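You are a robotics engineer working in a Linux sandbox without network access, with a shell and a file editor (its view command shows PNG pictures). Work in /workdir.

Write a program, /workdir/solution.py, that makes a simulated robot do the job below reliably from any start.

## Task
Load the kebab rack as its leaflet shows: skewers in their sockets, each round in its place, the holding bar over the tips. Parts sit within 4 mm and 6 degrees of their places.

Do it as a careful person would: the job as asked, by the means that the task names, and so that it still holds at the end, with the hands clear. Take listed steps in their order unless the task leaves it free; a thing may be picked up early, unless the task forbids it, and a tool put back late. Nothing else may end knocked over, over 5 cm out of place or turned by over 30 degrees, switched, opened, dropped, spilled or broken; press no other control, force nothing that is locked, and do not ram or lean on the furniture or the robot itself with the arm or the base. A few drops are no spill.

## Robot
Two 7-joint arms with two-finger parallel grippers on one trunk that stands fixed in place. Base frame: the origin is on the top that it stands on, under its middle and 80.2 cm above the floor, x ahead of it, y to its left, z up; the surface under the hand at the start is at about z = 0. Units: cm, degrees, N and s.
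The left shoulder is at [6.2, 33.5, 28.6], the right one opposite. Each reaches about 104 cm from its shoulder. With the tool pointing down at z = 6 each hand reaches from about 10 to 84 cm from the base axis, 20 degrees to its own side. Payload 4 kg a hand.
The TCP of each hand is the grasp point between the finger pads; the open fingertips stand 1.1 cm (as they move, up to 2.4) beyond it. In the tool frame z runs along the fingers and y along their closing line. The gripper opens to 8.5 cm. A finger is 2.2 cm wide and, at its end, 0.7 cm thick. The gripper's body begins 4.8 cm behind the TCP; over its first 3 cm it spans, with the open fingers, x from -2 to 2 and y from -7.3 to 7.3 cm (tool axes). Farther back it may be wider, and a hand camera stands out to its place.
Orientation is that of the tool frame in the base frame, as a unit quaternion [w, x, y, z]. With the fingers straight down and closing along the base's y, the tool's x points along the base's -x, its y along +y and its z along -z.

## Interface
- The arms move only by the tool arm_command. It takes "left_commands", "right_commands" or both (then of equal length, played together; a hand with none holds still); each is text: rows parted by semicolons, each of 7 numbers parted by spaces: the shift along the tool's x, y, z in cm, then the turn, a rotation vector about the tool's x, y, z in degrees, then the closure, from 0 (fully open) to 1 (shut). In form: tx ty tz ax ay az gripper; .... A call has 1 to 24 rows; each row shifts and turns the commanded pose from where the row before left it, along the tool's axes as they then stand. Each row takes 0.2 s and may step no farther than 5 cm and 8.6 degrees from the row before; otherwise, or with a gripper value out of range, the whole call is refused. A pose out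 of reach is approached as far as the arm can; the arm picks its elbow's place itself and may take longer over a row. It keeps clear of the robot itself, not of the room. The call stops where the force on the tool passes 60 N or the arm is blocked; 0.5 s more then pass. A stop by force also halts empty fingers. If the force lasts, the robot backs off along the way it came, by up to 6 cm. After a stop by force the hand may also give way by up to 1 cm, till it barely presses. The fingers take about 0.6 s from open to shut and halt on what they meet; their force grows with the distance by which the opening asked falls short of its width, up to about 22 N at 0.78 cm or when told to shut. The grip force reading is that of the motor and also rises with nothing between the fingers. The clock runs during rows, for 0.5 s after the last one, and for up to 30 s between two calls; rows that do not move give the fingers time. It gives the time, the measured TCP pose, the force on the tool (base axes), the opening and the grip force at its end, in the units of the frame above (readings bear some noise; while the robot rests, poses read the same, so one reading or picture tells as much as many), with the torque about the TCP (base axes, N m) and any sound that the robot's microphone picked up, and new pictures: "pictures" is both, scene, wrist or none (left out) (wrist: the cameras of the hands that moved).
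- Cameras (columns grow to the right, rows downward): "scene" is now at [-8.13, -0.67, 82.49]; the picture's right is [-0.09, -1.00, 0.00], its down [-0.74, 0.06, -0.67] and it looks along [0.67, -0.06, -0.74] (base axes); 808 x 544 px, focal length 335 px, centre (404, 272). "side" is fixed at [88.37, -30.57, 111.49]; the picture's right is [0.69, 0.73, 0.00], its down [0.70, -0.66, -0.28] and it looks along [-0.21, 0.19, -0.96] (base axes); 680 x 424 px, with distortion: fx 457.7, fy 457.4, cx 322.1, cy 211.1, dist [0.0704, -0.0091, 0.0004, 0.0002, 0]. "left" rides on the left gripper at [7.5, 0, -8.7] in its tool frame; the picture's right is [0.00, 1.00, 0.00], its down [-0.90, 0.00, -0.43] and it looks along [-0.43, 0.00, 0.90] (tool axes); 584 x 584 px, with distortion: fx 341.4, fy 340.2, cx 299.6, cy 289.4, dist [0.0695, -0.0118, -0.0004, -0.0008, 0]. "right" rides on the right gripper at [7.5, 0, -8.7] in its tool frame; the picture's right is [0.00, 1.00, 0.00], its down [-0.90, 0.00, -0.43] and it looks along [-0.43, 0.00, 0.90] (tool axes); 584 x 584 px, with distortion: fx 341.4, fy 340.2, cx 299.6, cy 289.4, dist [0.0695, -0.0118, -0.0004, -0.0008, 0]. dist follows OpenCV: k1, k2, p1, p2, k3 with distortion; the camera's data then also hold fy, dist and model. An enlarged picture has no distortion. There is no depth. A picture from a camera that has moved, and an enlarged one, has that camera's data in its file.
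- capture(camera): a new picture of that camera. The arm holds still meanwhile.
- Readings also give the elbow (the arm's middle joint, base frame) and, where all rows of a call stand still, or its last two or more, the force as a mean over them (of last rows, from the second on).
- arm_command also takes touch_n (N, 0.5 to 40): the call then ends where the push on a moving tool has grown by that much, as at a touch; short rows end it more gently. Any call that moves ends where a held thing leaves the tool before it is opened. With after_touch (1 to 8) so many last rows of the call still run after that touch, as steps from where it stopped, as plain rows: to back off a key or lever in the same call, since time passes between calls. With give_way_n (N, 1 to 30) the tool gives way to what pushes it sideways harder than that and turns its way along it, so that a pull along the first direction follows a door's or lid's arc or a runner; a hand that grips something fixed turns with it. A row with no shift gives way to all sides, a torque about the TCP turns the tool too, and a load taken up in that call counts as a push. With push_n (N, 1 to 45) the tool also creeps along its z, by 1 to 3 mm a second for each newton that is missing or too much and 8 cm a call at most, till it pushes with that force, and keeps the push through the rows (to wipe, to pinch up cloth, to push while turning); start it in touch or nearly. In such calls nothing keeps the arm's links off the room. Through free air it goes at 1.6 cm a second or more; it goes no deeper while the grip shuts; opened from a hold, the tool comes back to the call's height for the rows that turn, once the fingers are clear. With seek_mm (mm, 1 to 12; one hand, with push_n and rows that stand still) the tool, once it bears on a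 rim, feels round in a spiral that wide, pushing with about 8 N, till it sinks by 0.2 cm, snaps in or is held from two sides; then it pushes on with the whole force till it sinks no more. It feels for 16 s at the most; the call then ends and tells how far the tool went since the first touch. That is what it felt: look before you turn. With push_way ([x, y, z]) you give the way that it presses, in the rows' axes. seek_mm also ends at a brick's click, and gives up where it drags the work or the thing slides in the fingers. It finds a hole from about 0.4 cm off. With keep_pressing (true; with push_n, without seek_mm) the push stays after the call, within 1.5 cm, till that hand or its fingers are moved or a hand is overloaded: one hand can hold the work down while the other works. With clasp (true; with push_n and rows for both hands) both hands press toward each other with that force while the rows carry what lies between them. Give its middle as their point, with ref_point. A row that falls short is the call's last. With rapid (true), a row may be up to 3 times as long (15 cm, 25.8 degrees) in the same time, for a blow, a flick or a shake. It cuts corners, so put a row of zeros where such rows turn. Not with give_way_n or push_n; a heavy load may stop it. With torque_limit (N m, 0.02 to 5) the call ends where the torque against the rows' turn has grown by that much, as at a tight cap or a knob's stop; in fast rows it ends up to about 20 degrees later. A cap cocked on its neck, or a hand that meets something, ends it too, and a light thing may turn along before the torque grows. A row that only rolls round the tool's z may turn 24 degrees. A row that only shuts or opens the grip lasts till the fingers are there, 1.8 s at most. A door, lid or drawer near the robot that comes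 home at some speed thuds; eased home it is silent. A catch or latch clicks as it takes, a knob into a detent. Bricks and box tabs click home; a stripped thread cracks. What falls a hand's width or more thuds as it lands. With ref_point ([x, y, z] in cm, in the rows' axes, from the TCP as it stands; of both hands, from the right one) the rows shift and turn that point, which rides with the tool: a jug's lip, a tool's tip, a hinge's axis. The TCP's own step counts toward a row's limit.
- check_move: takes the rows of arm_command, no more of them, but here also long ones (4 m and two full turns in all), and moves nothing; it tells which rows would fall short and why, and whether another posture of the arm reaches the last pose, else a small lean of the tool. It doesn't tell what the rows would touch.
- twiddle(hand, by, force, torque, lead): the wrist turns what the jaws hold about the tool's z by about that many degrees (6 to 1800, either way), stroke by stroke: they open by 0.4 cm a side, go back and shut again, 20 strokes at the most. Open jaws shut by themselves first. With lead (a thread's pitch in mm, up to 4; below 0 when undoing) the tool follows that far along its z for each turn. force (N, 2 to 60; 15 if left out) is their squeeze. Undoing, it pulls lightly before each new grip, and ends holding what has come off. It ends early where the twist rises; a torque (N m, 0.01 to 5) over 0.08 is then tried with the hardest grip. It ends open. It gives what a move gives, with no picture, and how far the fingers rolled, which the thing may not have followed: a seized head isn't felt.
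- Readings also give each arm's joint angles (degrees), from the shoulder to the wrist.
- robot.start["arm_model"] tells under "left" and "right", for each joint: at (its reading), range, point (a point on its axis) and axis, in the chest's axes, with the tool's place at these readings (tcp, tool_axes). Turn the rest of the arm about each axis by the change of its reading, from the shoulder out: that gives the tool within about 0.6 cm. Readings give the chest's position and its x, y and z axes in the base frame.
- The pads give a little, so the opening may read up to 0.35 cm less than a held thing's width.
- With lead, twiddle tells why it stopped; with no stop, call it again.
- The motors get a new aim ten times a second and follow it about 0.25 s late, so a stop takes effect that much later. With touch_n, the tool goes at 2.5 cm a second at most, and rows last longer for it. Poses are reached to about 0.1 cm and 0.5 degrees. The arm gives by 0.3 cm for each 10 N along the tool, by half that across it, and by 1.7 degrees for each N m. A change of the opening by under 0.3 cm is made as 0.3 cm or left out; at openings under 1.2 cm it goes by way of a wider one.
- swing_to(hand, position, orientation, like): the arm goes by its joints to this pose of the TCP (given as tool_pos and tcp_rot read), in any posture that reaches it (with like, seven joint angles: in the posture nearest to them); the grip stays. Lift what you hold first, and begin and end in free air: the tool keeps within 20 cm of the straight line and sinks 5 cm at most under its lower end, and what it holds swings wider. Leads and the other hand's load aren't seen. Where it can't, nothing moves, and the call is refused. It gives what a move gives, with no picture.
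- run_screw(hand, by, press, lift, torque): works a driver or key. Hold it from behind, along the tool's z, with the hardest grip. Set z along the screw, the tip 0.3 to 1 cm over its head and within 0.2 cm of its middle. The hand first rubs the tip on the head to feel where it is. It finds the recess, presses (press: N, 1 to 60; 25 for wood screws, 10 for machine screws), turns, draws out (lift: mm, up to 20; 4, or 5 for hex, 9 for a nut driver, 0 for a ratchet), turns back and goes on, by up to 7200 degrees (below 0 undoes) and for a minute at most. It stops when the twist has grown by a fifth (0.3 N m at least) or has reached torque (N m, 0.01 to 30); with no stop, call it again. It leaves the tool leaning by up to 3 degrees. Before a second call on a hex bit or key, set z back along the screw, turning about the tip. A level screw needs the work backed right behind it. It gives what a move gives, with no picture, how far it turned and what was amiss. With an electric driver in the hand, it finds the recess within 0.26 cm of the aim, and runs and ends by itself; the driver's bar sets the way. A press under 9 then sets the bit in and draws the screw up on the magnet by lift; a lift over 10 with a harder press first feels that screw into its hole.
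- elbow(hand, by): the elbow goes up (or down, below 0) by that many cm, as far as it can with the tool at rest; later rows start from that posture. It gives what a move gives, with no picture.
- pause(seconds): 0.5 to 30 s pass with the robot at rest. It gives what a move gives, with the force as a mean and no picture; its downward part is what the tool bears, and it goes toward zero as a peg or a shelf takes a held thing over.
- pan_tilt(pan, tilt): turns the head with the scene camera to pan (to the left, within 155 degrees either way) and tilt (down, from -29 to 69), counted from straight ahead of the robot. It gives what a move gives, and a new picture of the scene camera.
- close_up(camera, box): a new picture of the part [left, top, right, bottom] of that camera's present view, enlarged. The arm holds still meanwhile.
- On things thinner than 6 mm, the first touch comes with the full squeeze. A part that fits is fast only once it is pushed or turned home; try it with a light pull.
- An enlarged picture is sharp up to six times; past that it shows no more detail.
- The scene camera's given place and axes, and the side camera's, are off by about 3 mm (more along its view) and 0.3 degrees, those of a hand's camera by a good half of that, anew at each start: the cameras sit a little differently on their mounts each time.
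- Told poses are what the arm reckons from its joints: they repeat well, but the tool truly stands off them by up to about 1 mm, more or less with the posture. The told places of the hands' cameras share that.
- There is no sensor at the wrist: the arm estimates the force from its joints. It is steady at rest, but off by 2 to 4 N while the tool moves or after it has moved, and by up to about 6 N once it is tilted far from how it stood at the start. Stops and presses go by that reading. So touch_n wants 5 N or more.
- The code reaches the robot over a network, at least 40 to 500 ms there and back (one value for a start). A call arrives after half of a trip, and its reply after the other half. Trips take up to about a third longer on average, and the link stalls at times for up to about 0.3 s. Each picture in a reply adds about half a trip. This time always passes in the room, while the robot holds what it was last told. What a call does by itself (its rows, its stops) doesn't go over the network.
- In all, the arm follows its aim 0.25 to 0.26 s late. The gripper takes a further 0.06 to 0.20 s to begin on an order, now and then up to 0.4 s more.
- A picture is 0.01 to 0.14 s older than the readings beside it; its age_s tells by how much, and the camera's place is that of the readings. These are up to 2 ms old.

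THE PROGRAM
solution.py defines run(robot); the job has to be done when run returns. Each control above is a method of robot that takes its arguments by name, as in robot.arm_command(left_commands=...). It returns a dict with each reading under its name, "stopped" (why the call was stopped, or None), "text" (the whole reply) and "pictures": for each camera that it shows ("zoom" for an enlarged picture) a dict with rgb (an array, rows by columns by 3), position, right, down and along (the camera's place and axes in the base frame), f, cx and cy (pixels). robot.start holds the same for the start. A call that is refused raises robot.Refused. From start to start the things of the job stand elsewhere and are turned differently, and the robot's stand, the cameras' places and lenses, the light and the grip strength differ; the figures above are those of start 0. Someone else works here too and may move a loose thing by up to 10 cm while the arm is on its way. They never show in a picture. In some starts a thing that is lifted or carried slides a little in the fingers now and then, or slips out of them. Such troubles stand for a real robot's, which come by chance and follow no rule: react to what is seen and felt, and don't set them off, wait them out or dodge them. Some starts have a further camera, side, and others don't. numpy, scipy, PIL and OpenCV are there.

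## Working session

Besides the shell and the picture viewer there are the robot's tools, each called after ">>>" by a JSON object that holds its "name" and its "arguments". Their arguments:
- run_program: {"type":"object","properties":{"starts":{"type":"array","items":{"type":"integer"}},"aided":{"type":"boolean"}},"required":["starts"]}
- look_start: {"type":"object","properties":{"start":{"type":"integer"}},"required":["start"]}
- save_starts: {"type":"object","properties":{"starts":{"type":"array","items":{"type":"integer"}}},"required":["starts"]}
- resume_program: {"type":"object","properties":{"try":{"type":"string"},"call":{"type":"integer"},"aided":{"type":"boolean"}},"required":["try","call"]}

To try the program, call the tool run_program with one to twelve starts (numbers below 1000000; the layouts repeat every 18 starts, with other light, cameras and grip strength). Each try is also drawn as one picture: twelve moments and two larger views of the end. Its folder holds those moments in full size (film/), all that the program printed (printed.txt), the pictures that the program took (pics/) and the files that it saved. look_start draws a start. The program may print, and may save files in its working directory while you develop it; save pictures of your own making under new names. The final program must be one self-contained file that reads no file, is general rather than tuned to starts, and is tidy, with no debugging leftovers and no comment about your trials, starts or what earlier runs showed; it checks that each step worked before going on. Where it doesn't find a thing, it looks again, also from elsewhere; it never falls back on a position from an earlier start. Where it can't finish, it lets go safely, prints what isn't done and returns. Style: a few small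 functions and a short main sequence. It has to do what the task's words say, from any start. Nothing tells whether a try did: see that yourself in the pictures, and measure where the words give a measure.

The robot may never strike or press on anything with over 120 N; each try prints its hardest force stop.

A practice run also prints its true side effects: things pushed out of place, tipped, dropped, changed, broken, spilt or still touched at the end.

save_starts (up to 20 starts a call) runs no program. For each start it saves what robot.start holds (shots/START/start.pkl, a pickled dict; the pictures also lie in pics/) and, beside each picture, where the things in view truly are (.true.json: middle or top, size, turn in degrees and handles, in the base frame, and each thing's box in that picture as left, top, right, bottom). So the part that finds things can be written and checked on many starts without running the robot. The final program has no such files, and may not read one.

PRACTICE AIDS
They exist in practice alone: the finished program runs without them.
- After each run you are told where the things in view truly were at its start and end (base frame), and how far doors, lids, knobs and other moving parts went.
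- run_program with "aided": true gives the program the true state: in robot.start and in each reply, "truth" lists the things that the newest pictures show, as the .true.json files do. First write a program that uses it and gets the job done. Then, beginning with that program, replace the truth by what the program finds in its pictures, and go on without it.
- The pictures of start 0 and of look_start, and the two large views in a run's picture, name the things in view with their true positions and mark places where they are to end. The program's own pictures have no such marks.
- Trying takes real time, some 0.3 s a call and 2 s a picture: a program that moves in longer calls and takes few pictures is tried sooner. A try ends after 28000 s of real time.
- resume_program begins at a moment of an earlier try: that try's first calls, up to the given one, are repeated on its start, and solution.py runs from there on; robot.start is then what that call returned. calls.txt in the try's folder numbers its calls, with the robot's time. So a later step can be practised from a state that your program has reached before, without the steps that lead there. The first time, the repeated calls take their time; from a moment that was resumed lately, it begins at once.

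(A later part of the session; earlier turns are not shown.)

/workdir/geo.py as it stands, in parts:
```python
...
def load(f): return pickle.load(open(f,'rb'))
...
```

```bash
cd /workdir; cut -c1-200 runs/009_start14/printed.txt | grep -v -e '^right' -e chest -e head -e moment
```

```text
clock: 5.0
left_tool_pos: [48.02, 32.98, 36.0]
left_tcp_rot: [0.001, 0.866, -0.5, -0.002]
left_ft_force: [0.6, 0.9, 0.8]
left_opening: 8.51
left_finger_force: 0.1
left_joint angles: [-0.5, 14.9, -0.5, 79.3, 0.2, 86.0, 60.0]
left_elbow: [16.8, 33.59, 69.29]
clock: 16.4
left_tool_pos: [48.01, 32.97, 35.99]
left_tcp_rot: [0.001, 0.866, -0.501, -0.002]
left_ft_force: [0.9, 0.8, 0.9]
left_opening: 8.51
left_finger_force: 0.1
left_joint angles: [-0.5, 14.9, -0.6, 79.4, 0.2, 86.0, 60.0]
left_elbow: [16.8, 33.59, 69.29]
left to [55 10 25] err [0.08 0.03 0.04] [-0.25 -0.35  0.03] [73.6, 21.5, 46.9, 113.2, 17.9, 17.6, -49.3]
zero [55.07 10.05 25.03] [-0.25 -0.35  0.03] [0.2, 1.1, -1.2] 20.3
zero [55.07 10.05 25.04] [-0.25 -0.35  0.03] [0.0, 1.2, -1.0] 21.2
zero [55.07 10.05 25.03] [-0.25 -0.35  0.03] [0.0, 1.3, -1.1] 22.1
y.03 [55.07 10.05 25.03] [-0.25 -0.35  0.03] [0.1, 1.0, -1.3] 22.9
y.03 [55.04  9.95 25.03] [-0.32 -0.35 -0.12] [0.3, 1.3, -1.2] 23.8
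y.03 [55.05  9.96 25.03] [-0.25 -0.39  0.03] [0.3, 1.3, -1.2] 24.7
y.03 [55.05  9.96 25.03] [-0.25 -0.39  0.03] [0.3, 1.5, -1.1] 25.6
y.03 [55.05  9.96 25.03] [-0.25 -0.39  0.03] [0.2, 1.1, -1.0] 26.4
y.03 [55.05  9.85 25.04] [-0.25 -0.39  0.03] [0.1, 1.6, -1.5] 27.3
y-.1 [55.07  9.98 25.02] [-0.25 -0.39  0.03] [0.3, 1.1, -1.4] 28.2
y-.1 [55.09 10.06 25.02] [-0.32 -0.39 -0.12] [0.5, 1.2, -1.6] 29.0
y-.1 [55.1  10.17 25.  ] [-0.32 -0.39 -0.12] [0.4, 1.1, -1.6] 29.9
y-.1 [55.12 10.26 25.  ] [-0.25 -0.35  0.03] [0.8, 0.8, -1.5] 30.8
y-12 [54.99 22.27 25.08] [-0.11 -0.5  -0.04] [2.0, 0.3, -0.2] 32.1
zero [55.01 22.26 25.05] [-0.04 -0.39  0.11] [2.1, -0.1, -0.5] 32.9
zero [55.01 22.25 25.06] [-0.04 -0.39  0.11] [2.2, 0.2, -0.4] 33.8
zero [55.01 22.25 25.05] [-0.04 -0.39  0.11] [2.2, 0.3, -0.5] 34.7
y+12 settle [55.11 10.23 25.09] [-0.04 -0.39  0.11] [1.0, 1.3, -0.4] 36.7
zero [55.1  10.23 25.1 ] [-0.11 -0.39 -0.04] [1.0, 1.2, -0.4] 37.5
ry.2 [55.1  10.23 25.09] [-0.11 -0.39 -0.04] [1.0, 1.3, -0.5] 38.4
ry.2 [55.1  10.23 25.09] [-0.11 -0.39 -0.04] [0.8, 1.3, -0.2] 39.3
ry.2 [55.09 10.23 25.09] [-0.15 -0.86  0.07] [1.2, 1.1, -0.4] 40.1
ry.2 [55.09 10.23 25.08] [-0.11 -0.86 -0.04] [1.1, 0.9, -0.5] 41.0
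left to [55 10 25] err [-0.05  0.02 -0.05] [-0.04 -0.35  0.11] [74.2, 21.7, 47.4, 113.4, 18.1, 17.6, -49.5]
left to [55 10 25] err [0.06 0.04 0.02] [0.11 0.12 0.04] [73.1, 21.5, 46.3, 112.7, 17.6, 18.6, -48.7]
left to [55 10 25] err [-0.05 -0.02  0.04] [0.11 0.12 0.04] [73.5, 21.5, 46.6, 112.8, 17.7, 18.6, -48.9]
down1 [54.98  9.98 24.01] [0.11 0.12 0.04] [2.0, 1.2, 0.1] 45.1
down1 [54.95  9.94 22.98] [0.11 0.12 0.04] [1.9, 0.5, 0.8] 46.6
down1 [54.98  9.98 21.98] [0.11 0.12 0.04] [0.3, 0.9, 0.6] 48.1
down1 [54.93  9.98 21.02] [0.11 0.12 0.04] [0.5, 0.2, 0.3] 49.7
down1 [54.97  9.98 20.08] [0.11 0.12 0.04] [-0.1, 0.3, 0.0] 51.1
down1 [54.99 10.   19.03] [0.11 0.12 0.04] [0.0, 1.1, -0.1] 52.6
clock: 52.6
left_tool_pos: [54.99, 10.0, 19.03]
left_tcp_rot: [-0.001, 0.94, 0.0, 0.341]
left_ft_force: [0.0, 1.1, -0.1]
left_opening: 8.51
left_finger_force: 0.0
left_joint angles: [70.9, 28.9, 45.2, 117.6, 15.8, 7.5, -50.8]
left_elbow: [13.39, 13.71, 65.19]
left joints allow a turn about the tool's z of: [280.0, -210.0]
every row is in reach
{'stopped': None, 'text': 'every row is in reach', 'every row is in reach': '', 'truth': [{'name': 'steel skewer', 'centre': [67.5, 16.0, 7.8], 'size': [2.8, 2.8, 13.6], 'yaw': 90.0, 'tilt': 0, 'foot_
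```

```bash
cd /workdir; ls runs/008_start14/pics | head -30 | tr '\n' ' '; mkdir -p src; cat > src/motion.py <<'E'
import cv2
import numpy as np
from scipy.optimize import least_squares
from scipy.spatial.transform import Rotation

UP = np.array([0.0, 0.0, 1.0])
BOARD_Z = 1.0
LAYERS = (("corn", "onion", "zucchini"), ("sausage", "corn", "sausage"), ("zucchini", "sausage", "onion"))
RADIUS = {"corn": 2.2, "onion": 2.1, "zucchini": 2.0, "sausage": 1.7}
ROUND_H = 2.4
SOCKETS, POSTS = (-7.0, 0.0, 7.0), (-12.8, 12.8)
SOCKET_Z, SHOULDER_Z, PIN_Z = 4.2, 12.6, 14.1
COLLAR_R, COLLAR_H, ROD, FOOT = 1.4, 0.4, 10.8, 2.8
TIP_Z = SOCKET_Z + COLLAR_H + ROD


def unit(v):
    return v / np.linalg.norm(v, axis=-1, keepdims=True)


def wrap(angle):
    return (angle + 180) % 360 - 180


def azimuth(v):
    return np.degrees(np.arctan2(v[1], v[0]))


def turn(axis, degrees):
    return Rotation.from_rotvec(np.asarray(axis, float) * degrees, degrees=True).as_matrix()


def frame(origin=(0, 0, 0), axes=np.eye(3)):
    pose = np.eye(4)
    pose[:3, :3], pose[:3, 3] = axes, origin
    return pose


def apply(pose, points):
    return np.asarray(points, float) @ pose[:3, :3].T + pose[:3, 3]


def raised(pose, by):
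    return frame(by * UP) @ pose


def facing(heading, lean=0.0):
    """Tool axes: fingers down, camera on the side of heading, fingertips swung that way by lean."""
    return turn(UP, heading) @ turn((0, 1, 0), -lean) @ np.diag([1.0, -1.0, -1.0])


def ring(radius, z=0.0, n=12):
    a = np.arange(n) * 2 * np.pi / n
    return np.stack([radius * np.cos(a), radius * np.sin(a), np.full(n, z)], 1)


def clearance(pose, width, points, load=()):
    """Least distance from the points to the hand at this pose and opening, with its load's boxes."""
    w = width / 2
    boxes = np.array([(-1.2, 1.2, w, w + 1.4, -1.3, 2.4), (-1.6, 1.6, w, w + 3.4, -4.8, -1.0),
                      (-2.0, 2.0, w, 7.4, -4.8, -3.2), (-2.0, 2.0, 0, 7.4, -9.8, -4.7),
                      (-3.8, 3.8, 0, 3.8, -14, -9.7), (-4.7, 4.7, 0, 4.7, -36, -14),
                      (-5.6, -2.8, 0, 1.6, -14, -8.1), (3.8, 10.1, 0, 1.6, -12, -8.1),
                      (3.0, 8.2, 0, 4.7, -21, -13), *load])
    p = (points - pose[:3, 3]) @ pose[:3, :3]
    p[:, 1] = abs(p[:, 1])
    gap = np.maximum(boxes[:, None, 0::2] - p, p - boxes[:, None, 1::2])
    return (np.linalg.norm(np.maximum(gap, 0), axis=2) + np.minimum(gap.max(2), 0)).min()


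class Arm:
    UPPER, FORE, HAND = 42.1, 31.4, 31.0

    def __init__(self, robot, name):
        self.robot, self.name = robot, name
        self.side = 1 if name == "left" else -1
        self.shoulder = np.add(robot.start["chest position"], robot.start["arm_model"][name]["point"][1])
        self.home = frame((42, 42 * self.side, 36), facing(-30 * self.side))
        self.width = 8.5
        self.read(robot.start)
        self.aim = self.pose

    def read(self, reply):
        w, x, y, z = reply[self.name + "_tcp_rot"]
        self.pose = frame(reply[self.name + "_tool_pos"], Rotation.from_quat([x, y, z, w]).as_matrix())
        self.opening = reply[self.name + "_opening"]
        self.reply = reply

    def ease(self, pose):
        """Degrees left to the nearest joint's end at this pose with the elbow up; below 0 out of reach."""
        z = pose[:3, 2]
        d = pose[:3, 3] - self.HAND * z - self.shoulder
        span = np.linalg.norm(d)
        if not 24.5 < span < self.UPPER + self.FORE:
            return -1.0 - abs(span - 49)
        bend = np.degrees(np.arccos((span ** 2 - self.UPPER ** 2 - self.FORE ** 2) / (2 * self.UPPER * self.FORE)))
        dip = np.degrees(np.arccos((span ** 2 + self.FORE ** 2 - self.UPPER ** 2) / (2 * span * self.FORE)))
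        fore = turn(unit(np.cross(UP, d)), dip) @ d / span
        wrist = np.degrees(np.arccos(fore @ z))
        roll = np.degrees(np.arccos(np.clip(-unit(np.cross(fore, z)) @ pose[:3, 1], -1, 1)))
        return min(bend - 8, 145 - bend, 120 - wrist, wrist - 10, (165 - roll) / 2)

    def heading(self, pose):
        """The tool's heading, counted so that a turn between two headings never passes the wrist's stop."""
        out = azimuth(pose[:3, 3] - self.HAND * pose[:3, 2] - self.shoulder)
        return out + wrap(azimuth(pose[:3, 1]) + 90 - out)

    def line(self, a, b, step):
        ha, hb = self.heading(a), self.heading(b)
        first = turn(UP, -ha) @ a[:3, :3]
        rest = Rotation.from_matrix(first.T @ turn(UP, -hb) @ b[:3, :3]).as_rotvec(degrees=True)
        shift = b[:3, 3] - a[:3, 3]
        n = int(max(np.linalg.norm(shift) / step, (abs(hb - ha) + np.linalg.norm(rest)) / 7.5)) + 1
        return [frame(a[:3, 3] + t * shift, turn(UP, ha + t * (hb - ha)) @ first @ turn(rest, t))
                for t in np.arange(1, n + 1) / n]

    def go(self, *goals, step=3.0, touch=None):
        """Moves through the goals along straight lines; tells whether it got there without a stop."""
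        path = [self.aim]
        for goal in goals:
            path += self.line(path[-1], goal, step)
        closure = np.clip(1 - self.width / 8.5, 0, 1)
        rows = []
        for a, b in zip(path, path[1:]):
            d = np.linalg.inv(a) @ b
            row = [*d[:3, 3], *Rotation.from_matrix(d[:3, :3]).as_rotvec(degrees=True), closure]
            rows.append(" ".join(f"{v:.4f}" for v in row))
        options = {"touch_n": touch} if touch else {}
        for i in range(0, len(rows), 24):
            self.read(self.robot.arm_command(**{self.name + "_commands": "; ".join(rows[i:i + 24])}, **options))
            self.aim = path[min(i + 24, len(rows))]
            miss = np.linalg.inv(self.aim) @ self.pose
            if self.reply["stopped"] or "out of reach" in self.reply["text"] or np.linalg.norm(miss[:3, 3]) > 1:
                self.aim = self.pose
                return False
        return True

    def jaws(self, width):
        self.width = width
        self.go(self.aim)
        return self.opening

    def unfold(self):
        """Rises and swings to the elbow-up posture at the side."""
        self.go(raised(self.aim, max(0, 40 - self.aim[2, 3])))
        x, y, z, w = Rotation.from_matrix(self.home[:3, :3]).as_quat()
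        self.read(self.robot.swing_to(hand=self.name, position=raised(self.home, 4)[:3, 3].tolist(),
                                      orientation=[w, x, y, z], like=[-14 * self.side, 10, 0, 85, 0, 85, 44 * self.side]))
        self.aim = self.pose
E
cat > src/aided.py <<'E'

import pickle, time
N = [0]
def things(robot, name):
    return [t for t in LAST[0]['truth'] if t['name'].startswith(name)]
LAST = [None]
def snap(arm, tag, cam=None, box=None):
    cam = cam or arm.name
    r = arm.robot.close_up(camera=cam, box=box) if box else arm.robot.capture(camera=cam)
    LAST[0] = r
    pic = r['pictures']['zoom' if box else cam]
    N[0] += 1
    pic = dict(pic, pose=arm.pose, truth=r['truth'], opening=arm.opening, hand=arm.name)
    pic['rgb'] = cv2.imencode('.png', pic['rgb'])[1]
    pickle.dump(pic, open(f'{N[0]:03d}_{tag}.pkl', 'wb'))
    return r['truth']
def near(truth, name, p):
    c = [t for t in truth if t['name'].startswith(name)]
    return min(c, key=lambda t: np.linalg.norm(np.array(t['centre']) - p)) if c else None
def column(p, r, top, z0=1.0):
    return np.vstack([ring(r, z, 8) + [p[0], p[1], 0] for z in np.arange(top, z0, -1.0)])
def say(arm, *a):
    r = arm.reply
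    extra = [l for l in r['text'].split('\n') if 'reach' in l or 'sound' in l or 'hear' in l or 'left the' in l]
    print(f"{r['clock']:.0f}", arm.name, *a, np.round(arm.pose[:3, 3], 2), 'open', arm.opening, 'F', r[arm.name + '_ft_force'], 'J', np.round(r[arm.name + '_joint angles']).astype(int), r['stopped'] or '', *extra)
def grip_pose(point, heading, lean, pad):
    R = facing(heading, lean)
    return frame(point - R @ [0, 0, pad], R)
def travel(arm, goal, z):
    a = arm.aim
    z = max(z, goal[2, 3])
    ok = arm.go(raised(a, max(0, z - a[2, 3])), raised(goal, z - goal[2, 3]), goal)
    if not ok: say(arm, 'TRAVEL FAILED')
    return ok
def best(arm, point, lean, pad, width, obstacles, rise, headings=range(0, 360, 10)):
    out = []
    for h in headings:
        g = grip_pose(point, h, lean, pad)
        e = min(arm.ease(g), arm.ease(raised(g, rise)))
        c = clearance(g, width, obstacles)
        out.append((min(e / 30, (c - 0.4) / 1.5, 1) + 0.002 * e, h))
    return max(out)
def run(robot):
    arms = [Arm(robot, 'left'), Arm(robot, 'right')]
    for a in arms: a.unfold(); say(a, 'home')
    T = snap(arms[0], 'scene', 'scene')
    K = near(T, 'kebab rack', 0)
    rack = frame([*K['centre'][:2], 0], turn(UP, K['yaw'] - 90))
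    fixed = [column(apply(rack, [0, y, 0]), 0.6, PIN_Z) for y in POSTS]
    fixed += [apply(rack, [[x, y, 2.4] for x in (-6, 6) for y in np.arange(-15, 15.1)] + [[x, y, 2.4] for y in (-15, 15) for x in np.arange(-6, 6.1)])]
    fixed += [apply(rack, [[-19 - 0.57 * z, y, z] for z in range(0, 28, 2) for y in range(-35, 36, 2)])]
    skewers = [np.array(t['centre']) for t in T if 'skewer' in t['name']]
    rounds = [(t['name'].split()[0], np.array(t['centre'])) for t in T if 'round' in t['name']]
    print(len(skewers), len(rounds))
    placed = []
    def obstacles():
        return np.vstack(fixed + placed + [column(p, 0.3, 14.6) for p in skewers] + [column(p, RADIUS[k], 3.4) for k, p in rounds])
    cur = [None]
    def use(arm):
        if cur[0] is not None and cur[0] is not arm: travel(cur[0], cur[0].home, 30)
        cur[0] = arm
    for y in SOCKETS:
        sock = apply(rack, [0, y, SOCKET_Z])
        p = skewers.pop(0); obs = obstacles()
        opts = []
        for arm in arms:
            for lean in (0, -10, -20):
                s1, h1 = best(arm, np.array([*p[:2], 10.4]), lean, 0.8, 3, obs, 10)
                s2, h2 = best(arm, np.array([*sock[:2], 11.2]), lean, 0.8, 3, obs, 7)
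                opts.append((min(s1, s2) - abs(lean) / 100, arm.name, arm, lean, h1, h2))
        s, _, arm, lean, h1, h2 = max(opts); print('skewer plan', round(s, 2), arm.name, lean, h1, h2)
        use(arm); arm.width = 3.0
        g = grip_pose(np.array([*p[:2], 10.4]), h1, lean, 0.8)
        travel(arm, raised(g, 9), 22)
        t = near(snap(arm, 'sk_look'), 'steel', p); print('  at', t['centre'], t['tilt'], 'was', p)
        g = grip_pose(np.array([*t['centre'][:2], 10.4]), h1, lean, 0.8)
        arm.go(raised(g, 7)); arm.go(g, touch=10); arm.jaws(0); say(arm, 'gripped')
        arm.go(raised(g, 4), step=1); 
        g = grip_pose(np.array([*sock[:2], 11.2]), h2, lean, 0.8)
        a = raised(g, 6.4); out = rack[:3, 0] * 7
        travel(arm, frame(out) @ a, 18.5); arm.go(a); say(arm, 'hover')
        t = near(snap(arm, 'sk_hover'), 'steel', arm.pose[:3, 3]); snap(arm, 'sk_hoverz', box=[210, 190, 390, 370])
        print('  held', t['centre'], t['tilt'], 'want', np.round(sock + [0, 0, 4.4 + 6.4], 2))
        if arm.opening < 0.3: print('  LOST', t); snap(arm, 'lost', 'scene'); continue
        d = np.array([*(sock[:2] - t['centre'][:2]), 0]) * 1.0
        g = frame(d) @ g
        arm.go(raised(g, 2.9)); ok = arm.go(raised(g, 1.8), step=0.15, touch=6) and arm.go(raised(g, -0.1), step=0.4, touch=6); say(arm, 'inserted', ok)
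        arm.jaws(3); arm.go(raised(arm.aim, 9))
        t = near(snap(arm, 'sk_done'), 'steel', sock); print('  done', t['centre'], t['tilt'], t['foot_top_z'])
        placed.append(column(sock, 0.3, TIP_Z))
    for level, layer in enumerate(LAYERS):
        for i, (y, kind) in enumerate(zip(SOCKETS, layer)):
            sock = apply(rack, [0, y, SOCKET_Z]); zc = SOCKET_Z + COLLAR_H + ROUND_H * (level + 0.5)
            w = 2 * RADIUS[kind] + 1.8
            opts = []
            mine = placed.pop(0)
            for j, (k, p) in enumerate(list(rounds)):
                if k != kind: continue
                rounds.pop(j); obs = obstacles(); rounds.insert(j, (k, p))
                for arm in arms:
                    for lean in (25, 32):
                        s1, h1 = best(arm, p + 0.7 * UP, lean, 1.3, w, np.vstack([obs, mine]), 8)
                        pl = []
                        for h in range(0, 360, 10):
                            g = grip_pose(np.array([*sock[:2], zc + 0.7]), h, lean, 1.3)
                            e = min(arm.ease(g), arm.ease(raised(g, 19 - zc)))
                            if e < 0: continue
                            drop = next(d for d in np.arange(0.1, 20, 0.3) if clearance(raised(g, d), w - 0.8, obs) > 0.6)
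                            pl.append((min(e / 30, 1) - drop / 6 + 0.001 * e, h, drop))
                        if pl:
                            s2, h2, drop = max(pl)
                            opts.append((min(s1, 1) + s2 - (lean - 25) / 30 - 10 * (s1 < 0), j, arm.name, arm, lean, h1, h2, drop, s1))
            placed.append(mine)
            s, j, _, arm, lean, h1, h2, drop, s1 = max(opts); print(kind, 'plan', round(s, 2), round(s1, 2), arm.name, lean, h1, h2, 'drop', round(drop, 1))
            p = rounds.pop(j)[1]
            use(arm); arm.width = w
            travel(arm, raised(grip_pose(p + 0.7 * UP, h1, lean, 1.3), 8), 23)
            t = near(snap(arm, 'rd_look'), kind, p); print('  at', t['centre'], t['tilt'], 'was', p)
            g = grip_pose(np.array(t['centre']) + (0.7 + 0.3 * (t['tilt'] > 5)) * UP, h1, lean, 1.3)
            arm.go(raised(g, 4)); arm.go(g, touch=10)
            t = near(snap(arm, 'rd_pre'), kind, p); print('  pre', t['centre'], t['tilt'])
            arm.jaws(0); say(arm, 'gripped')
            arm.go(raised(g, 3), step=1)
            g = grip_pose(np.array([*sock[:2], zc + 0.7]), h2, lean, 1.3)
            hover = raised(g, 18.6 - zc)
            travel(arm, frame(-3.5 * turn(UP, h2)[:, 0]) @ hover, 20); say(arm, 'hover')
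            t = near(snap(arm, 'rd_hover'), kind, arm.pose[:3, 3])
            held = np.array(t['centre']) - (apply(arm.pose, [0, 0, 1.3]) - 0.7 * UP); print('  held off', np.round(held, 2), t['tilt'])
            if arm.opening < 1: print('  LOST', t); snap(arm, 'lost', 'scene'); continue
            g = frame(-held) @ g
            arm.go(raised(g, 18.0 - zc)); arm.go(raised(g, 17.0 - zc), step=0.5)
            ok = arm.go(raised(g, 15.5 - zc), step=0.25, touch=6) and arm.go(raised(g, drop), touch=6); say(arm, 'threaded', ok)
            arm.jaws(w - 0.8); say(arm, 'released'); arm.go(raised(arm.aim, 21 - arm.aim[2, 3]), step=2)
            t = near(snap(arm, 'rd_done'), kind, np.array([*sock[:2], zc])); print('  done', np.round(np.array(t['centre']) - [*sock[:2], zc], 2), t['tilt'])
    B = near(T, 'holding', 0); p = np.array(B['centre']); obs = np.vstack(fixed)
    opts = []
    for arm in arms:
        for lean in (0, 10, -10, 20, -20):
            s1, h1 = best(arm, p, lean, 1.6, 4.5, obs, 10, (B['yaw'], B['yaw'] + 180))
            s2, h2 = best(arm, apply(rack, [0, 0, 13]), lean, 1.6, 4.5, obs, 6, (K['yaw'], K['yaw'] + 180))
            opts.append((min(s1, s2) - abs(lean) / 100, lean, arm.name, arm, h1, h2))
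    s, lean, _, arm, h1, h2 = max(opts); print('bar plan', round(s, 2), arm.name, lean, h1, h2)
    use(arm); arm.width = 4.5
    travel(arm, raised(grip_pose(p, h1, lean, 1.6), 12), 23)
    t = near(snap(arm, 'bar_look'), 'holding', p); print('  at', t['centre'], t['tilt'], t['yaw'], 'was', p)
    g = grip_pose(np.array(t['centre']), h1, lean, 1.6)
    arm.go(raised(g, 4)); arm.go(g, touch=10); arm.jaws(0); say(arm, 'gripped')
    arm.go(raised(g, 3), step=1)
    g = grip_pose(apply(rack, [0, 0, 13]), h2, lean, 1.6)
    travel(arm, frame(rack[:3, 0] * 3) @ raised(g, 5), 20); say(arm, 'hover')
    t = near(snap(arm, 'bar_hover'), 'holding', p); held = np.array(t['centre']) - apply(arm.pose, [0, 0, 1.6]); print('  held off', np.round(held, 2), t['tilt'], t['yaw'])
    if arm.opening < 1: print('  LOST', t); snap(arm, 'lost', 'scene'); return
    g = frame(-held) @ g
    arm.go(raised(g, 4), raised(g, 3.2), step=1); ok = arm.go(raised(g, -0.1), step=0.25, touch=8); say(arm, 'laid', ok)
    arm.jaws(4.5); arm.go(raised(arm.aim, 10)); t = near(snap(arm, 'bar_done'), 'holding', p); print('  done', t['centre'], t['tilt'], t['yaw'])
    travel(arm, arm.home, 30); snap(arm, 'end', 'scene')
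E
cat src/motion.py src/aided.py > solution.py
```

```text
000_left.json 000_left.png 000_right.json 000_right.png 000_scene.json 000_scene.png 000_side.json 000_side.png 005_zoom.json 005_zoom.png 006_zoom.json 006_zoom.png 007_zoom.json 007_zoom.png 008_zoom.json 008_zoom.png 012_left.json 012_left.png 020_left.json 020_left.png 022_left.json 022_left.png 024_left.json 024_left.png 025_zoom.json 025_zoom.png 027_zoom.json 027_zoom.png 
```

>>> {"name": "run_program", "arguments": {"starts": [14], "aided": true}}

```text
start 14: the program crashed; ended at 19 s after 5 calls; force stops 0; side effects: none; picture: runs/010_start14/film.png
truly, at the start (base frame, cm): steel skewer middle [67.5, 16.0, 7.8], turned 90.0 degrees; steel skewer middle [67.5, 23.0, 7.8], turned 90.0 degrees; steel skewer middle [67.5, 30.0, 7.8], turned 90.0 degrees; corn round middle [57.5, -26.9, 2.2], turned 169.0 degrees; onion round middle [43.3, -31.7, 2.2], turned -78.0 degrees; zucchini round middle [50.8, -49.1, 2.2], turned 128.0 degrees; sausage round middle [64.2, -30.8, 2.2], turned -177.0 degrees; corn round middle [66.1, -44.3, 2.2], turned 20.0 degrees; sausage round middle [48.9, -40.4, 2.2], turned 176.0 degrees; zucchini round middle [72.5, -18.3, 2.2], turned 41.0 degrees; sausage round middle [76.2, -46.6, 2.2], turned 52.0 degrees; onion round middle [75.1, -26.1, 2.2], turned -35.0 degrees; holding bar middle [52.5, 23.0, 2.6], turned 90.0 degrees; kebab leaflet middle [27.3, -10.9, 13.3], turned 86.0 degrees; tea towel middle [25.2, -47.9, 2.3], its own corners [[35.9, -48.9, 0.3], [29.6, -38.6, 0.4], [29.6, -45.0, 6.1], [12.4, -63.4, 0.8]], 23% lying open; kebab rack middle [58.5, -7.0, 7.6], turned 90.0 degrees
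truly, at the end (base frame, cm): steel skewer middle [67.5, 16.0, 7.8], turned 90.0 degrees; steel skewer middle [67.5, 23.0, 7.8], turned 90.0 degrees; steel skewer middle [67.5, 30.0, 7.8], turned 90.0 degrees; corn round middle [57.5, -26.9, 2.2], turned 169.0 degrees; onion round middle [43.3, -31.7, 2.2], turned -78.0 degrees; zucchini round middle [50.8, -49.1, 2.2], turned 128.0 degrees; sausage round middle [64.2, -30.8, 2.2], turned -177.0 degrees; corn round middle [66.1, -44.3, 2.2], turned 20.0 degrees; sausage round middle [48.9, -40.4, 2.2], turned 176.0 degrees; zucchini round middle [72.5, -18.3, 2.2], turned 41.0 degrees; sausage round middle [76.2, -46.6, 2.2], turned 52.0 degrees; onion round middle [75.1, -26.1, 2.2], turned -35.0 degrees; holding bar middle [52.5, 23.0, 2.6], turned 90.0 degrees; tea towel middle [25.2, -47.9, 2.3], its own corners [[35.9, -48.9, 0.3], [29.6, -38.6, 0.4], [29.6, -45.0, 6.1], [12.4, -63.4, 0.8]], 23% lying open
7 left home [41.98 42.01 39.99] open 8.51 F [0.0, 1.0, 0.1] J [-12   8   3  81   0  91  45] 
19 right home [ 42.03 -41.99  39.98] open 8.51 F [1.7, -0.6, -1.3] J [-46  11 -40  80   7  92  37] 
Traceback (most recent call last):
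  File "solution.py", line 197, in run
    rack = frame([*K['centre'][:2], 0], turn(UP, K['yaw'] - 90))
                   ~^^^^^^^^^^
TypeError: 'NoneType' object is not subscriptable
```

```bash
cd /workdir; ls runs/010_start14 runs/010_start14/pics; python3 -c "
import pickle;p=pickle.load(open('runs/010_start14/001_scene.pkl','rb'));print([t['name'] for t in p['truth']])"
```

```text
runs/010_start14:
001_scene.pkl
calls.txt
film
film.png
pics
printed.txt
solution.py

runs/010_start14/pics:
000_left.json
000_left.png
000_right.json
000_right.png
000_scene.json
000_scene.png
000_side.json
000_side.png
007_scene.json
007_scene.png
['steel skewer', 'steel skewer', 'steel skewer', 'corn round', 'onion round', 'zucchini round', 'sausage round', 'corn round', 'sausage round', 'zucchini round', 'sausage round', 'onion round', 'holding bar', 'tea towel']
```

View /workdir/runs/010_start14/film.png

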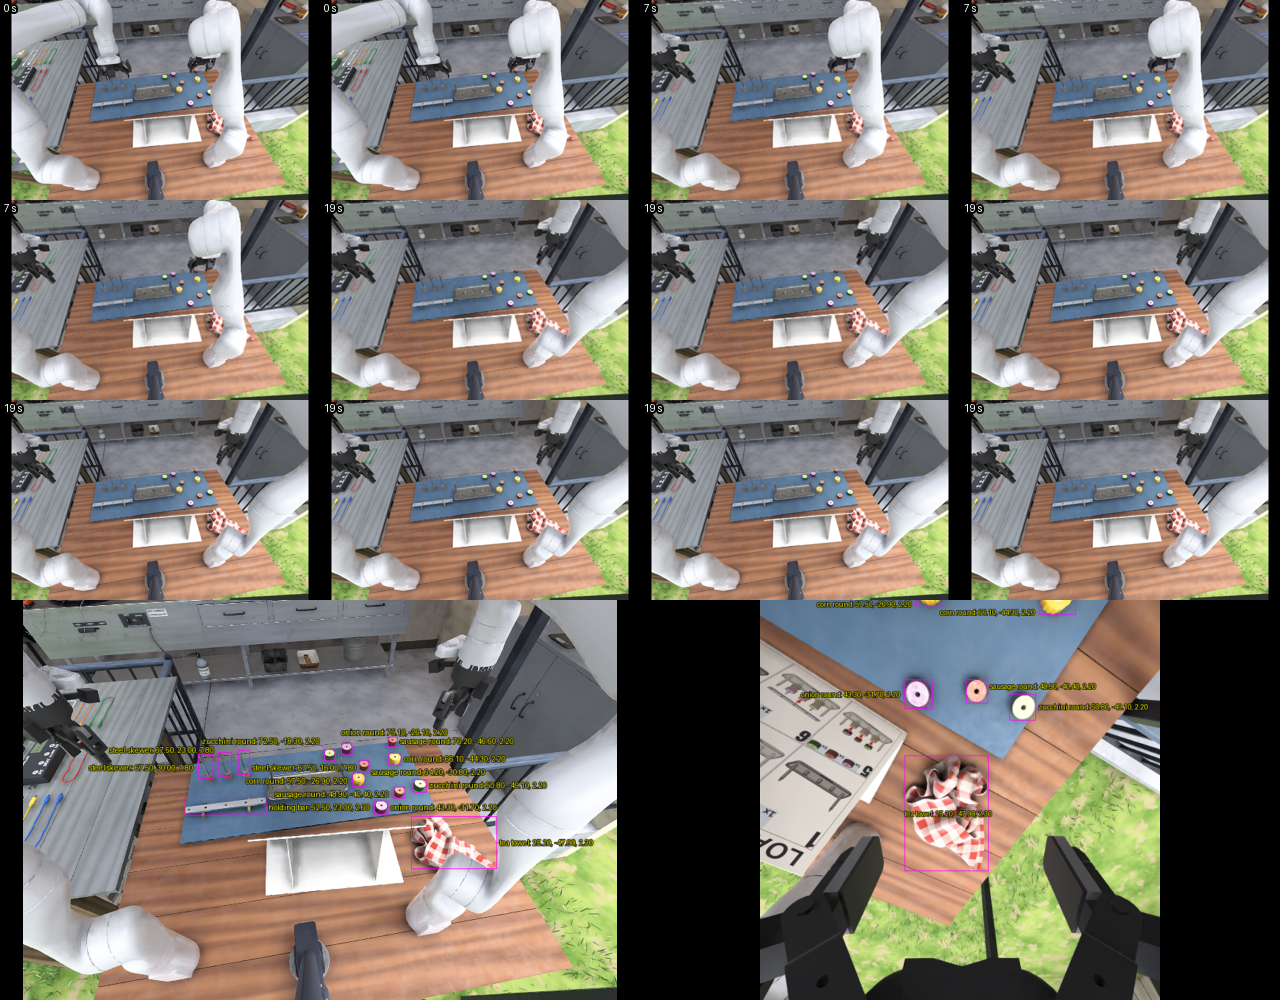

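```bash
cd /workdir; sed -i 's/like=\[-14 \* self.side, 10, 0, 85, 0, 85, 44 \* self.side\]/like=[-14, 10, 0, 85, 0, 85, 44]/' src/motion.py; sed -i "s/K = near(T, 'kebab rack', 0)/K = near(robot.start['truth'], 'kebab rack', 0)/" src/aided.py; cat src/motion.py src/aided.py > solution.py
```

```text
(no output)
```

>>> {"name": "run_program", "arguments": {"starts": [14], "aided": true}}

```text
start 14: the program ran to its end; ended at 413 s after 214 calls; force stops 0; side effects: none; picture: runs/011_start14/film.png
truly, at the start (base frame, cm): steel skewer middle [67.5, 16.0, 7.8], turned 90.0 degrees; steel skewer middle [67.5, 23.0, 7.8], turned 90.0 degrees; steel skewer middle [67.5, 30.0, 7.8], turned 90.0 degrees; corn round middle [57.5, -26.9, 2.2], turned 169.0 degrees; onion round middle [43.3, -31.7, 2.2], turned -78.0 degrees; zucchini round middle [50.8, -49.1, 2.2], turned 128.0 degrees; sausage round middle [64.2, -30.8, 2.2], turned -177.0 degrees; corn round middle [66.1, -44.3, 2.2], turned 20.0 degrees; sausage round middle [48.9, -40.4, 2.2], turned 176.0 degrees; zucchini round middle [72.5, -18.3, 2.2], turned 41.0 degrees; sausage round middle [76.2, -46.6, 2.2], turned 52.0 degrees; onion round middle [75.1, -26.1, 2.2], turned -35.0 degrees; holding bar middle [52.5, 23.0, 2.6], turned 90.0 degrees; kebab leaflet middle [27.3, -10.9, 13.3], turned 86.0 degrees; tea towel middle [25.2, -47.9, 2.3], its own corners [[35.9, -48.9, 0.3], [29.6, -38.6, 0.4], [29.6, -45.0, 6.1], [12.4, -63.4, 0.8]], 23% lying open; kebab rack middle [58.5, -7.0, 7.6], turned 90.0 degrees
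truly, at the end (base frame, cm): steel skewer middle [59.6, 6.5, 2.9], turned 76.0 degrees; steel skewer middle [58.5, -7.0, 8.4], turned 90.0 degrees; steel skewer middle [58.5, 0.0, 8.4], turned 53.0 degrees; corn round middle [58.5, -7.0, 8.0], turned -161.0 degrees; onion round middle [58.5, 0.0, 10.4], turned -51.0 degrees; zucchini round middle [58.7, -14.1, 7.6], turned -68.0 degrees; sausage round middle [58.5, 0.0, 8.0], turned -140.0 degrees; corn round middle [63.7, -42.8, 3.2], turned 53.0 degrees; sausage round middle [58.5, -7.0, 10.4], turned 126.0 degrees; zucchini round middle [58.5, 0.0, 5.6], turned 76.0 degrees; sausage round middle [58.6, -14.0, 5.2], turned -160.0 degrees; onion round middle [58.5, -7.0, 5.6], turned 106.0 degrees; holding bar middle [58.6, -7.1, 13.0], turned 90.0 degrees; kebab rack middle [58.5, -7.0, 7.6], turned 90.0 degrees; blue prep board middle [59.0, -7.0, 1.7], turned 90.0 degrees; kebab leaflet middle [27.3, -10.9, 13.3], turned 86.0 degrees
21 -78] 
316 right hover [ 57.83 -18.07  20.88] open 3.96 F [0.9, -1.5, 1.9] J [-18  36 -34  87  -5  53  73] 
  held off [-0.03 -0.07 -0.4 ] 1
323 right threaded True [ 58.49 -14.52  13.37] open 3.96 F [2.2, -1.3, -0.1] J [-13  43 -32  90  -2  42  71] 
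324 right released [ 58.5  -14.52  13.39] open 5.05 F [3.0, -1.3, 1.1] J [-13  43 -33  90  -2  42  72] 
  done [ 0.2 -0.1 -3. ] 0
sausage plan 1.73 0.94 left 32 320 270 drop 0.1
339 left TRAVEL FAILED [ 48.15 -39.19  23.11] open 5.21 F [0.9, 2.8, -1.3] J [ 56  67 -53  24  67  71 -38]  left hand out of reach, approached as far as the arm can: row 5 (row 5: the arm would meet the other arm; short by 0.9 cm and 0.0 degrees)
  at [48.9, -40.4, 2.2] 0 was [ 48.9 -40.4   2.2]
  pre [48.9, -40.4, 2.2] 0
345 left gripped [ 48.44 -39.9    4.08] open 3.27 F [1.0, 2.5, -0.4] J [ 53  78 -47  39  73  53 -52] 
351 left hover [58.57 -2.7  20.43] open 3.27 F [1.8, 0.8, -0.6] J [-11  69 -87  73  53  65  31] 
  held off [ 0.02  0.19 -0.13] 2
359 left threaded True [58.61 -6.45 12.68] open 3.27 F [1.1, 1.7, 1.0] J [ -7  74 -81  74  57  57  29] 
360 left released [58.61 -6.45 12.68] open 4.39 F [1.3, 1.8, 1.1] J [ -7  74 -81  74  57  57  29] 
  done [ 0.   0.  -0.2] 0
onion plan 1.3 0.28 left 25 240 270 drop 0.1
  at [43.3, -31.7, 2.2] 0 was [ 43.3 -31.7   2.2]
  pre [43.3, -31.7, 2.2] 0
372 left gripped [ 43.66 -31.16   4.24] open 4.12 F [2.6, 1.2, 3.2] J [ 34  84 -77  40  57  70  51] 
378 left hover [58.67  4.12 20.6 ] open 4.12 F [1.8, 1.3, -1.7] J [-15  66 -86  74  52  72  34] 
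  held off [ 0.03 -0.17 -0.12] 0
385 left threaded True [58.56  0.77 12.82] open 4.12 F [1.8, 2.4, 0.4] J [-12  71 -81  77  57  64  30] 
386 left released [58.61  0.8  12.85] open 5.21 F [1.7, 2.6, 0.8] J [-12  71 -81  77  57  64  30] 
  done [ 0.   0.  -0.2] 0
bar plan 0.96 left 0 270.0 270.0
  at [52.5, 23.0, 2.6] 0 90.0 was [52.5 23.   2.6]
397 left gripped [52.66 23.02  4.31] open 2.61 F [1.1, 1.9, 1.4] J [-25  66 -71  98  68  69  25] 
402 left hover [61.66 -7.05 19.75] open 2.61 F [0.2, 2.0, -0.6] J [ 27  69 -66  22  60 101  42] 
  held off [ 0.04  0.05 -0.05] 0 90.0
408 left laid True [58.55 -7.05 14.7 ] open 2.61 F [0.8, 1.9, 1.3] J [ 20  69 -68  43  60  92  30] 
  done [58.6, -7.1, 13.0] 0 90.0
412 left TRAVEL FAILED [58.43 -6.95 30.37] open 4.55 F [0.3, 2.8, 0.3] J [ 37  64 -64   2  63 115  51]  left hand out of reach, approached as far as the arm can: row 3 (row 3: joint 4 at its end (1 is at the shoulder); short by 2.8 cm and 0.0 degrees)
```

```bash
cd /workdir; cut -c1-190 runs/011_start14/printed.txt
```

```text
7 left home [41.98 42.02 39.97] open 8.51 F [0.0, 0.7, 0.0] J [-12   8   3  81   0  91  45] 
19 right home [ 42.03 -41.95  40.01] open 8.51 F [2.1, -2.5, 0.3] J [-13   8   1  81   0  92  44] 
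3 9
skewer plan 0.77 left -20 250 80
  at [67.5, 16.0, 7.8] 0 was [67.5 16.   7.8]
31 left gripped [67.45 15.79 11.15] open 0.59 F [0.0, 1.2, 0.3] J [ 19  57 -14  56  33  74  71] 
35 left TRAVEL FAILED [67.11 10.98 18.45] open 0.59 F [-0.9, 1.2, 1.4] J [ 27  72  -9   7  26 113  56]  left hand out of reach, approached as far as the arm can: row 7 (row 7: joint 4, 6 at 
36 left hover [67.1  10.86 18.39] open 0.59 F [-0.3, 0.2, 0.8] J [ 27  74  -9   3  26 115  57]  left hand out of reach, approached as far as the arm can: row 1 (row 1: joint 4, 6 at its end 
  held [67.1, 11.1, 15.1] 0 want [ 58.5 -14.   15. ]
59 left inserted False [64.68  4.87 17.12] open 0.59 F [-0.7, 1.8, 1.3] J [ 31  77 -94   1 105 115  31] 
  done [59.6, 6.5, 2.9] 91 [0.9, 5.0]
skewer plan 1.06 left 0 320 320
64 left TRAVEL FAILED [64.73  4.87 19.38] open 3.0 F [-0.5, 2.7, 0.4] J [  31   75 -100    1  111  116   31]  left hand out of reach, approached as far as the arm can: row 2 (row 2: joint 4,
  at [67.5, 23.0, 7.8] 0 was [67.5 23.   7.8]
72 left gripped [67.48 23.01 11.27] open 0.59 F [0.1, 1.1, 1.2] J [-15  76 -85  59  75  93  -3] 
77 left TRAVEL FAILED [65.51 -5.1  18.53] open 0.59 F [0.9, 1.4, 0.1] J [ 32  74 -76   4  75 104   4]  left hand out of reach, approached as far as the arm can: row 13 (row 13: joint 4 at it
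79 left hover [58.51 -6.99 18.45] open 0.59 F [-0.1, 1.5, 0.2] J [ 21  70 -79  38  68  99 -19] 
  held [58.5, -7.0, 15.0] 0 want [58.5 -7.  15. ]
84 left inserted True [58.44 -6.99 11.86] open 0.59 F [0.0, 1.2, 0.9] J [ 19  74 -78  46  70  93 -23] 
  done [58.5, -7.0, 8.4] 0 [1.6, 15.2]
skewer plan 1.08 left 0 350 310
  at [67.5, 30.0, 7.8] 0 was [67.5 30.   7.8]
98 left gripped [67.48 30.01 11.18] open 0.59 F [-0.4, -0.2, 0.8] J [-22  73 -80  61  70  90 -27] 
105 left hover [58.46 -0.09 18.39] open 0.59 F [0.4, 1.1, -0.9] J [ 10  68 -83  53  68  97 -13] 
  held [58.5, -0.1, 14.9] 0 want [58.5  0.  15. ]
112 left inserted True [58.5   0.06 11.91] open 0.59 F [1.3, -0.3, 0.9] J [  8  73 -81  59  71  91 -16] 
  done [58.5, 0.0, 8.4] 0 [1.6, 15.2]
corn plan 1.56 1.07 right 25 50 80 drop 2.8
  at [66.1, -44.3, 2.2] 0 was [ 66.1 -44.3   2.2]
  pre [61.3, -41.1, 2.4] 7
134 right gripped [ 65.8  -44.78   4.17] open 0.0 F [0.6, -1.3, 2.1] J [-29  53 -10  82 -25  40  92] 
139 right hover [ 57.87 -17.99  20.57] open 0.0 F [2.7, -1.3, 0.4] J [ -8  33 -17  87 -18  55  84] 
  held off [ -0.47  -9.45 -16.49] 0
  LOST {'name': 'corn round', 'centre': [57.5, -26.9, 2.2], 'size': [4.6, 4.4, 2.4], 'yaw': 169.0, 'tilt': 0, 'foot_top_z': [1.0, 3.4]}
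onion plan 1.57 1.08 right 25 310 90 drop 2.8
  at [75.1, -26.1, 2.2] 0 was [ 75.1 -26.1   2.2]
  pre [75.1, -26.1, 2.2] 0
155 right gripped [ 74.87 -25.8    4.25] open 4.19 F [1.8, 0.2, 0.4] J [ 32  64  38  64 -15  47 -58] 
163 right hover [ 58.64 -11.12  20.6 ] open 4.19 F [2.0, -2.2, 1.2] J [ -4  39 -24  79 -11  58  81] 
  held off [ 0.05 -0.13 -0.12] 1
171 right threaded True [58.56 -7.48 10.74] open 4.19 F [2.3, -2.0, 0.0] J [  0  47 -24  84 -10  44  81] 
172 right released [58.56 -7.48 10.74] open 5.21 F [2.5, -2.0, 0.3] J [  0  47 -24  84 -10  44  81] 
  done [ 0.   0.  -0.2] 0
zucchini plan 1.65 1.08 right 25 70 110 drop 2.2
  at [72.5, -18.3, 2.2] 0 was [ 72.5 -18.3   2.2]
  pre [72.5, -18.3, 2.2] 0
187 right gripped [ 72.5  -18.94   4.31] open 3.93 F [1.7, -0.8, 0.0] J [ -6  61 -18  65 -11  46  76] 
192 right hover [60.02 -3.91 20.73] open 3.93 F [1.2, -2.3, 0.7] J [  5  49 -26  59  -6  74  89] 
  held off [ 0.07  0.09 -0.25] 0
200 right threaded True [58.8  -0.71 10.26] open 3.93 F [1.4, -0.8, -1.0] J [  7  56 -26  67  -5  59  90] 
201 right released [58.79 -0.71 10.39] open 5.05 F [2.2, -0.2, -0.6] J [  7  56 -26  67  -5  60  90] 
  done [ 0.   0.  -0.2] 0
sausage plan 1.97 1.08 right 25 290 80 drop 0.4
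  at [76.2, -46.6, 2.2] 0 was [ 76.2 -46.6   2.2]
  pre [76.2, -46.6, 2.2] 0
220 right gripped [ 76.01 -46.25   4.32] open 3.43 F [1.4, -0.4, -1.1] J [ 14  68  39  55 -16  54 -61] 
228 right hover [ 57.93 -18.07  20.73] open 3.43 F [2.7, -1.8, 0.7] J [-14  35 -27  87 -11  54  78] 
  held off [-0.03 -0.17 -0.25] 0
236 right threaded True [ 58.54 -14.39  10.99] open 3.43 F [1.8, -0.2, 1.2] J [ -9  44 -25  92 -11  39  79] 
237 right released [ 58.53 -14.39  10.99] open 4.46 F [1.9, -0.2, 1.4] J [ -9  44 -25  92 -11  39  79] 
  done [ 0.1  0.  -3. ] 0
corn plan 1.61 0.65 right 25 60 90 drop 0.4
  at [57.5, -26.9, 2.2] 0 was [ 57.5 -26.9   2.2]
  pre [57.5, -26.9, 2.2] 0
249 right gripped [ 57.33 -27.45   4.36] open 4.19 F [1.4, -1.2, 0.8] J [-23  46 -24 105 -16  22  82] 
253 right hover [ 58.54 -11.13  20.78] open 4.19 F [2.1, -1.9, 0.7] J [ -6  40 -28  79  -8  58  79] 
  held off [ 0.06 -0.02 -0.3 ] 0
261 right threaded True [58.54 -7.64 11.11] open 4.19 F [1.2, -0.1, 0.9] J [ -2  47 -26  84  -8  45  80] 
262 right released [58.54 -7.65 11.12] open 5.41 F [1.4, -0.2, 1.3] J [ -2  47 -26  84  -8  45  80] 
  done [ 0.   0.  -0.2] 0
sausage plan 2.01 1.02 right 25 70 110 drop 0.1
  at [64.2, -30.8, 2.2] 0 was [ 64.2 -30.8   2.2]
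  pre [64.2, -30.8, 2.2] 0
276 right gripped [ 64.08 -31.42   4.49] open 3.33 F [1.4, -1.4, 2.3] J [-24  53 -21  85 -13  40  90] 
281 right hover [59.92 -3.92 20.86] open 3.33 F [2.3, -0.6, 1.1] J [  3  50 -30  59  -3  73  88] 
  held off [ 0.06  0.1  -0.38] 0
290 right threaded True [58.73 -0.72 10.97] open 3.33 F [1.8, -1.7, 1.3] J [  6  56 -29  67  -2  59  88] 
291 right released [58.73 -0.72 10.99] open 4.46 F [1.9, -1.8, 1.5] J [  6  56 -29  67  -2  59  88] 
  done [ 0.   0.  -0.2] 0
zucchini plan 1.76 0.75 right 25 280 80 drop 0.1
  at [50.8, -49.1, 2.2] 0 was [ 50.8 -49.1   2.2]
  pre [50.8, -49.1, 2.2] 0
307 right gripped [ 50.74 -48.58   4.49] open 3.96 F [-0.5, -0.7, 3.1] J [ 19  45  33 112   4  21 -78] 
316 right hover [ 57.83 -18.07  20.88] open 3.96 F [0.9, -1.5, 1.9] J [-18  36 -34  87  -5  53  73] 
  held off [-0.03 -0.07 -0.4 ] 1
323 right threaded True [ 58.49 -14.52  13.37] open 3.96 F [2.2, -1.3, -0.1] J [-13  43 -32  90  -2  42  71] 
324 right released [ 58.5  -14.52  13.39] open 5.05 F [3.0, -1.3, 1.1] J [-13  43 -33  90  -2  42  72] 
  done [ 0.2 -0.1 -3. ] 0
sausage plan 1.73 0.94 left 32 320 270 drop 0.1
339 left TRAVEL FAILED [ 48.15 -39.19  23.11] open 5.21 F [0.9, 2.8, -1.3] J [ 56  67 -53  24  67  71 -38]  left hand out of reach, approached as far as the arm can: row 5 (row 5: the arm wo
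  at [48.9, -40.4, 2.2] 0 was [ 48.9 -40.4   2.2]
  pre [48.9, -40.4, 2.2] 0
345 left gripped [ 48.44 -39.9    4.08] open 3.27 F [1.0, 2.5, -0.4] J [ 53  78 -47  39  73  53 -52] 
351 left hover [58.57 -2.7  20.43] open 3.27 F [1.8, 0.8, -0.6] J [-11  69 -87  73  53  65  31] 
  held off [ 0.02  0.19 -0.13] 2
359 left threaded True [58.61 -6.45 12.68] open 3.27 F [1.1, 1.7, 1.0] J [ -7  74 -81  74  57  57  29] 
360 left released [58.61 -6.45 12.68] open 4.39 F [1.3, 1.8, 1.1] J [ -7  74 -81  74  57  57  29] 
  done [ 0.   0.  -0.2] 0
onion plan 1.3 0.28 left 25 240 270 drop 0.1
  at [43.3, -31.7, 2.2] 0 was [ 43.3 -31.7   2.2]
  pre [43.3, -31.7, 2.2] 0
372 left gripped [ 43.66 -31.16   4.24] open 4.12 F [2.6, 1.2, 3.2] J [ 34  84 -77  40  57  70  51] 
378 left hover [58.67  4.12 20.6 ] open 4.12 F [1.8, 1.3, -1.7] J [-15  66 -86  74  52  72  34] 
  held off [ 0.03 -0.17 -0.12] 0
385 left threaded True [58.56  0.77 12.82] open 4.12 F [1.8, 2.4, 0.4] J [-12  71 -81  77  57  64  30] 
386 left released [58.61  0.8  12.85] open 5.21 F [1.7, 2.6, 0.8] J [-12  71 -81  77  57  64  30] 
  done [ 0.   0.  -0.2] 0
bar plan 0.96 left 0 270.0 270.0
  at [52.5, 23.0, 2.6] 0 90.0 was [52.5 23.   2.6]
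397 left gripped [52.66 23.02  4.31] open 2.61 F [1.1, 1.9, 1.4] J [-25  66 -71  98  68  69  25] 
402 left hover [61.66 -7.05 19.75] open 2.61 F [0.2, 2.0, -0.6] J [ 27  69 -66  22  60 101  42] 
  held off [ 0.04  0.05 -0.05] 0 90.0
408 left laid True [58.55 -7.05 14.7 ] open 2.61 F [0.8, 1.9, 1.3] J [ 20  69 -68  43  60  92  30] 
  done [58.6, -7.1, 13.0] 0 90.0
412 left TRAVEL FAILED [58.43 -6.95 30.37] open 4.55 F [0.3, 2.8, 0.3] J [ 37  64 -64   2  63 115  51]  left hand out of reach, approached as far as the arm can: row 3 (row 3: joint 4 at its
```

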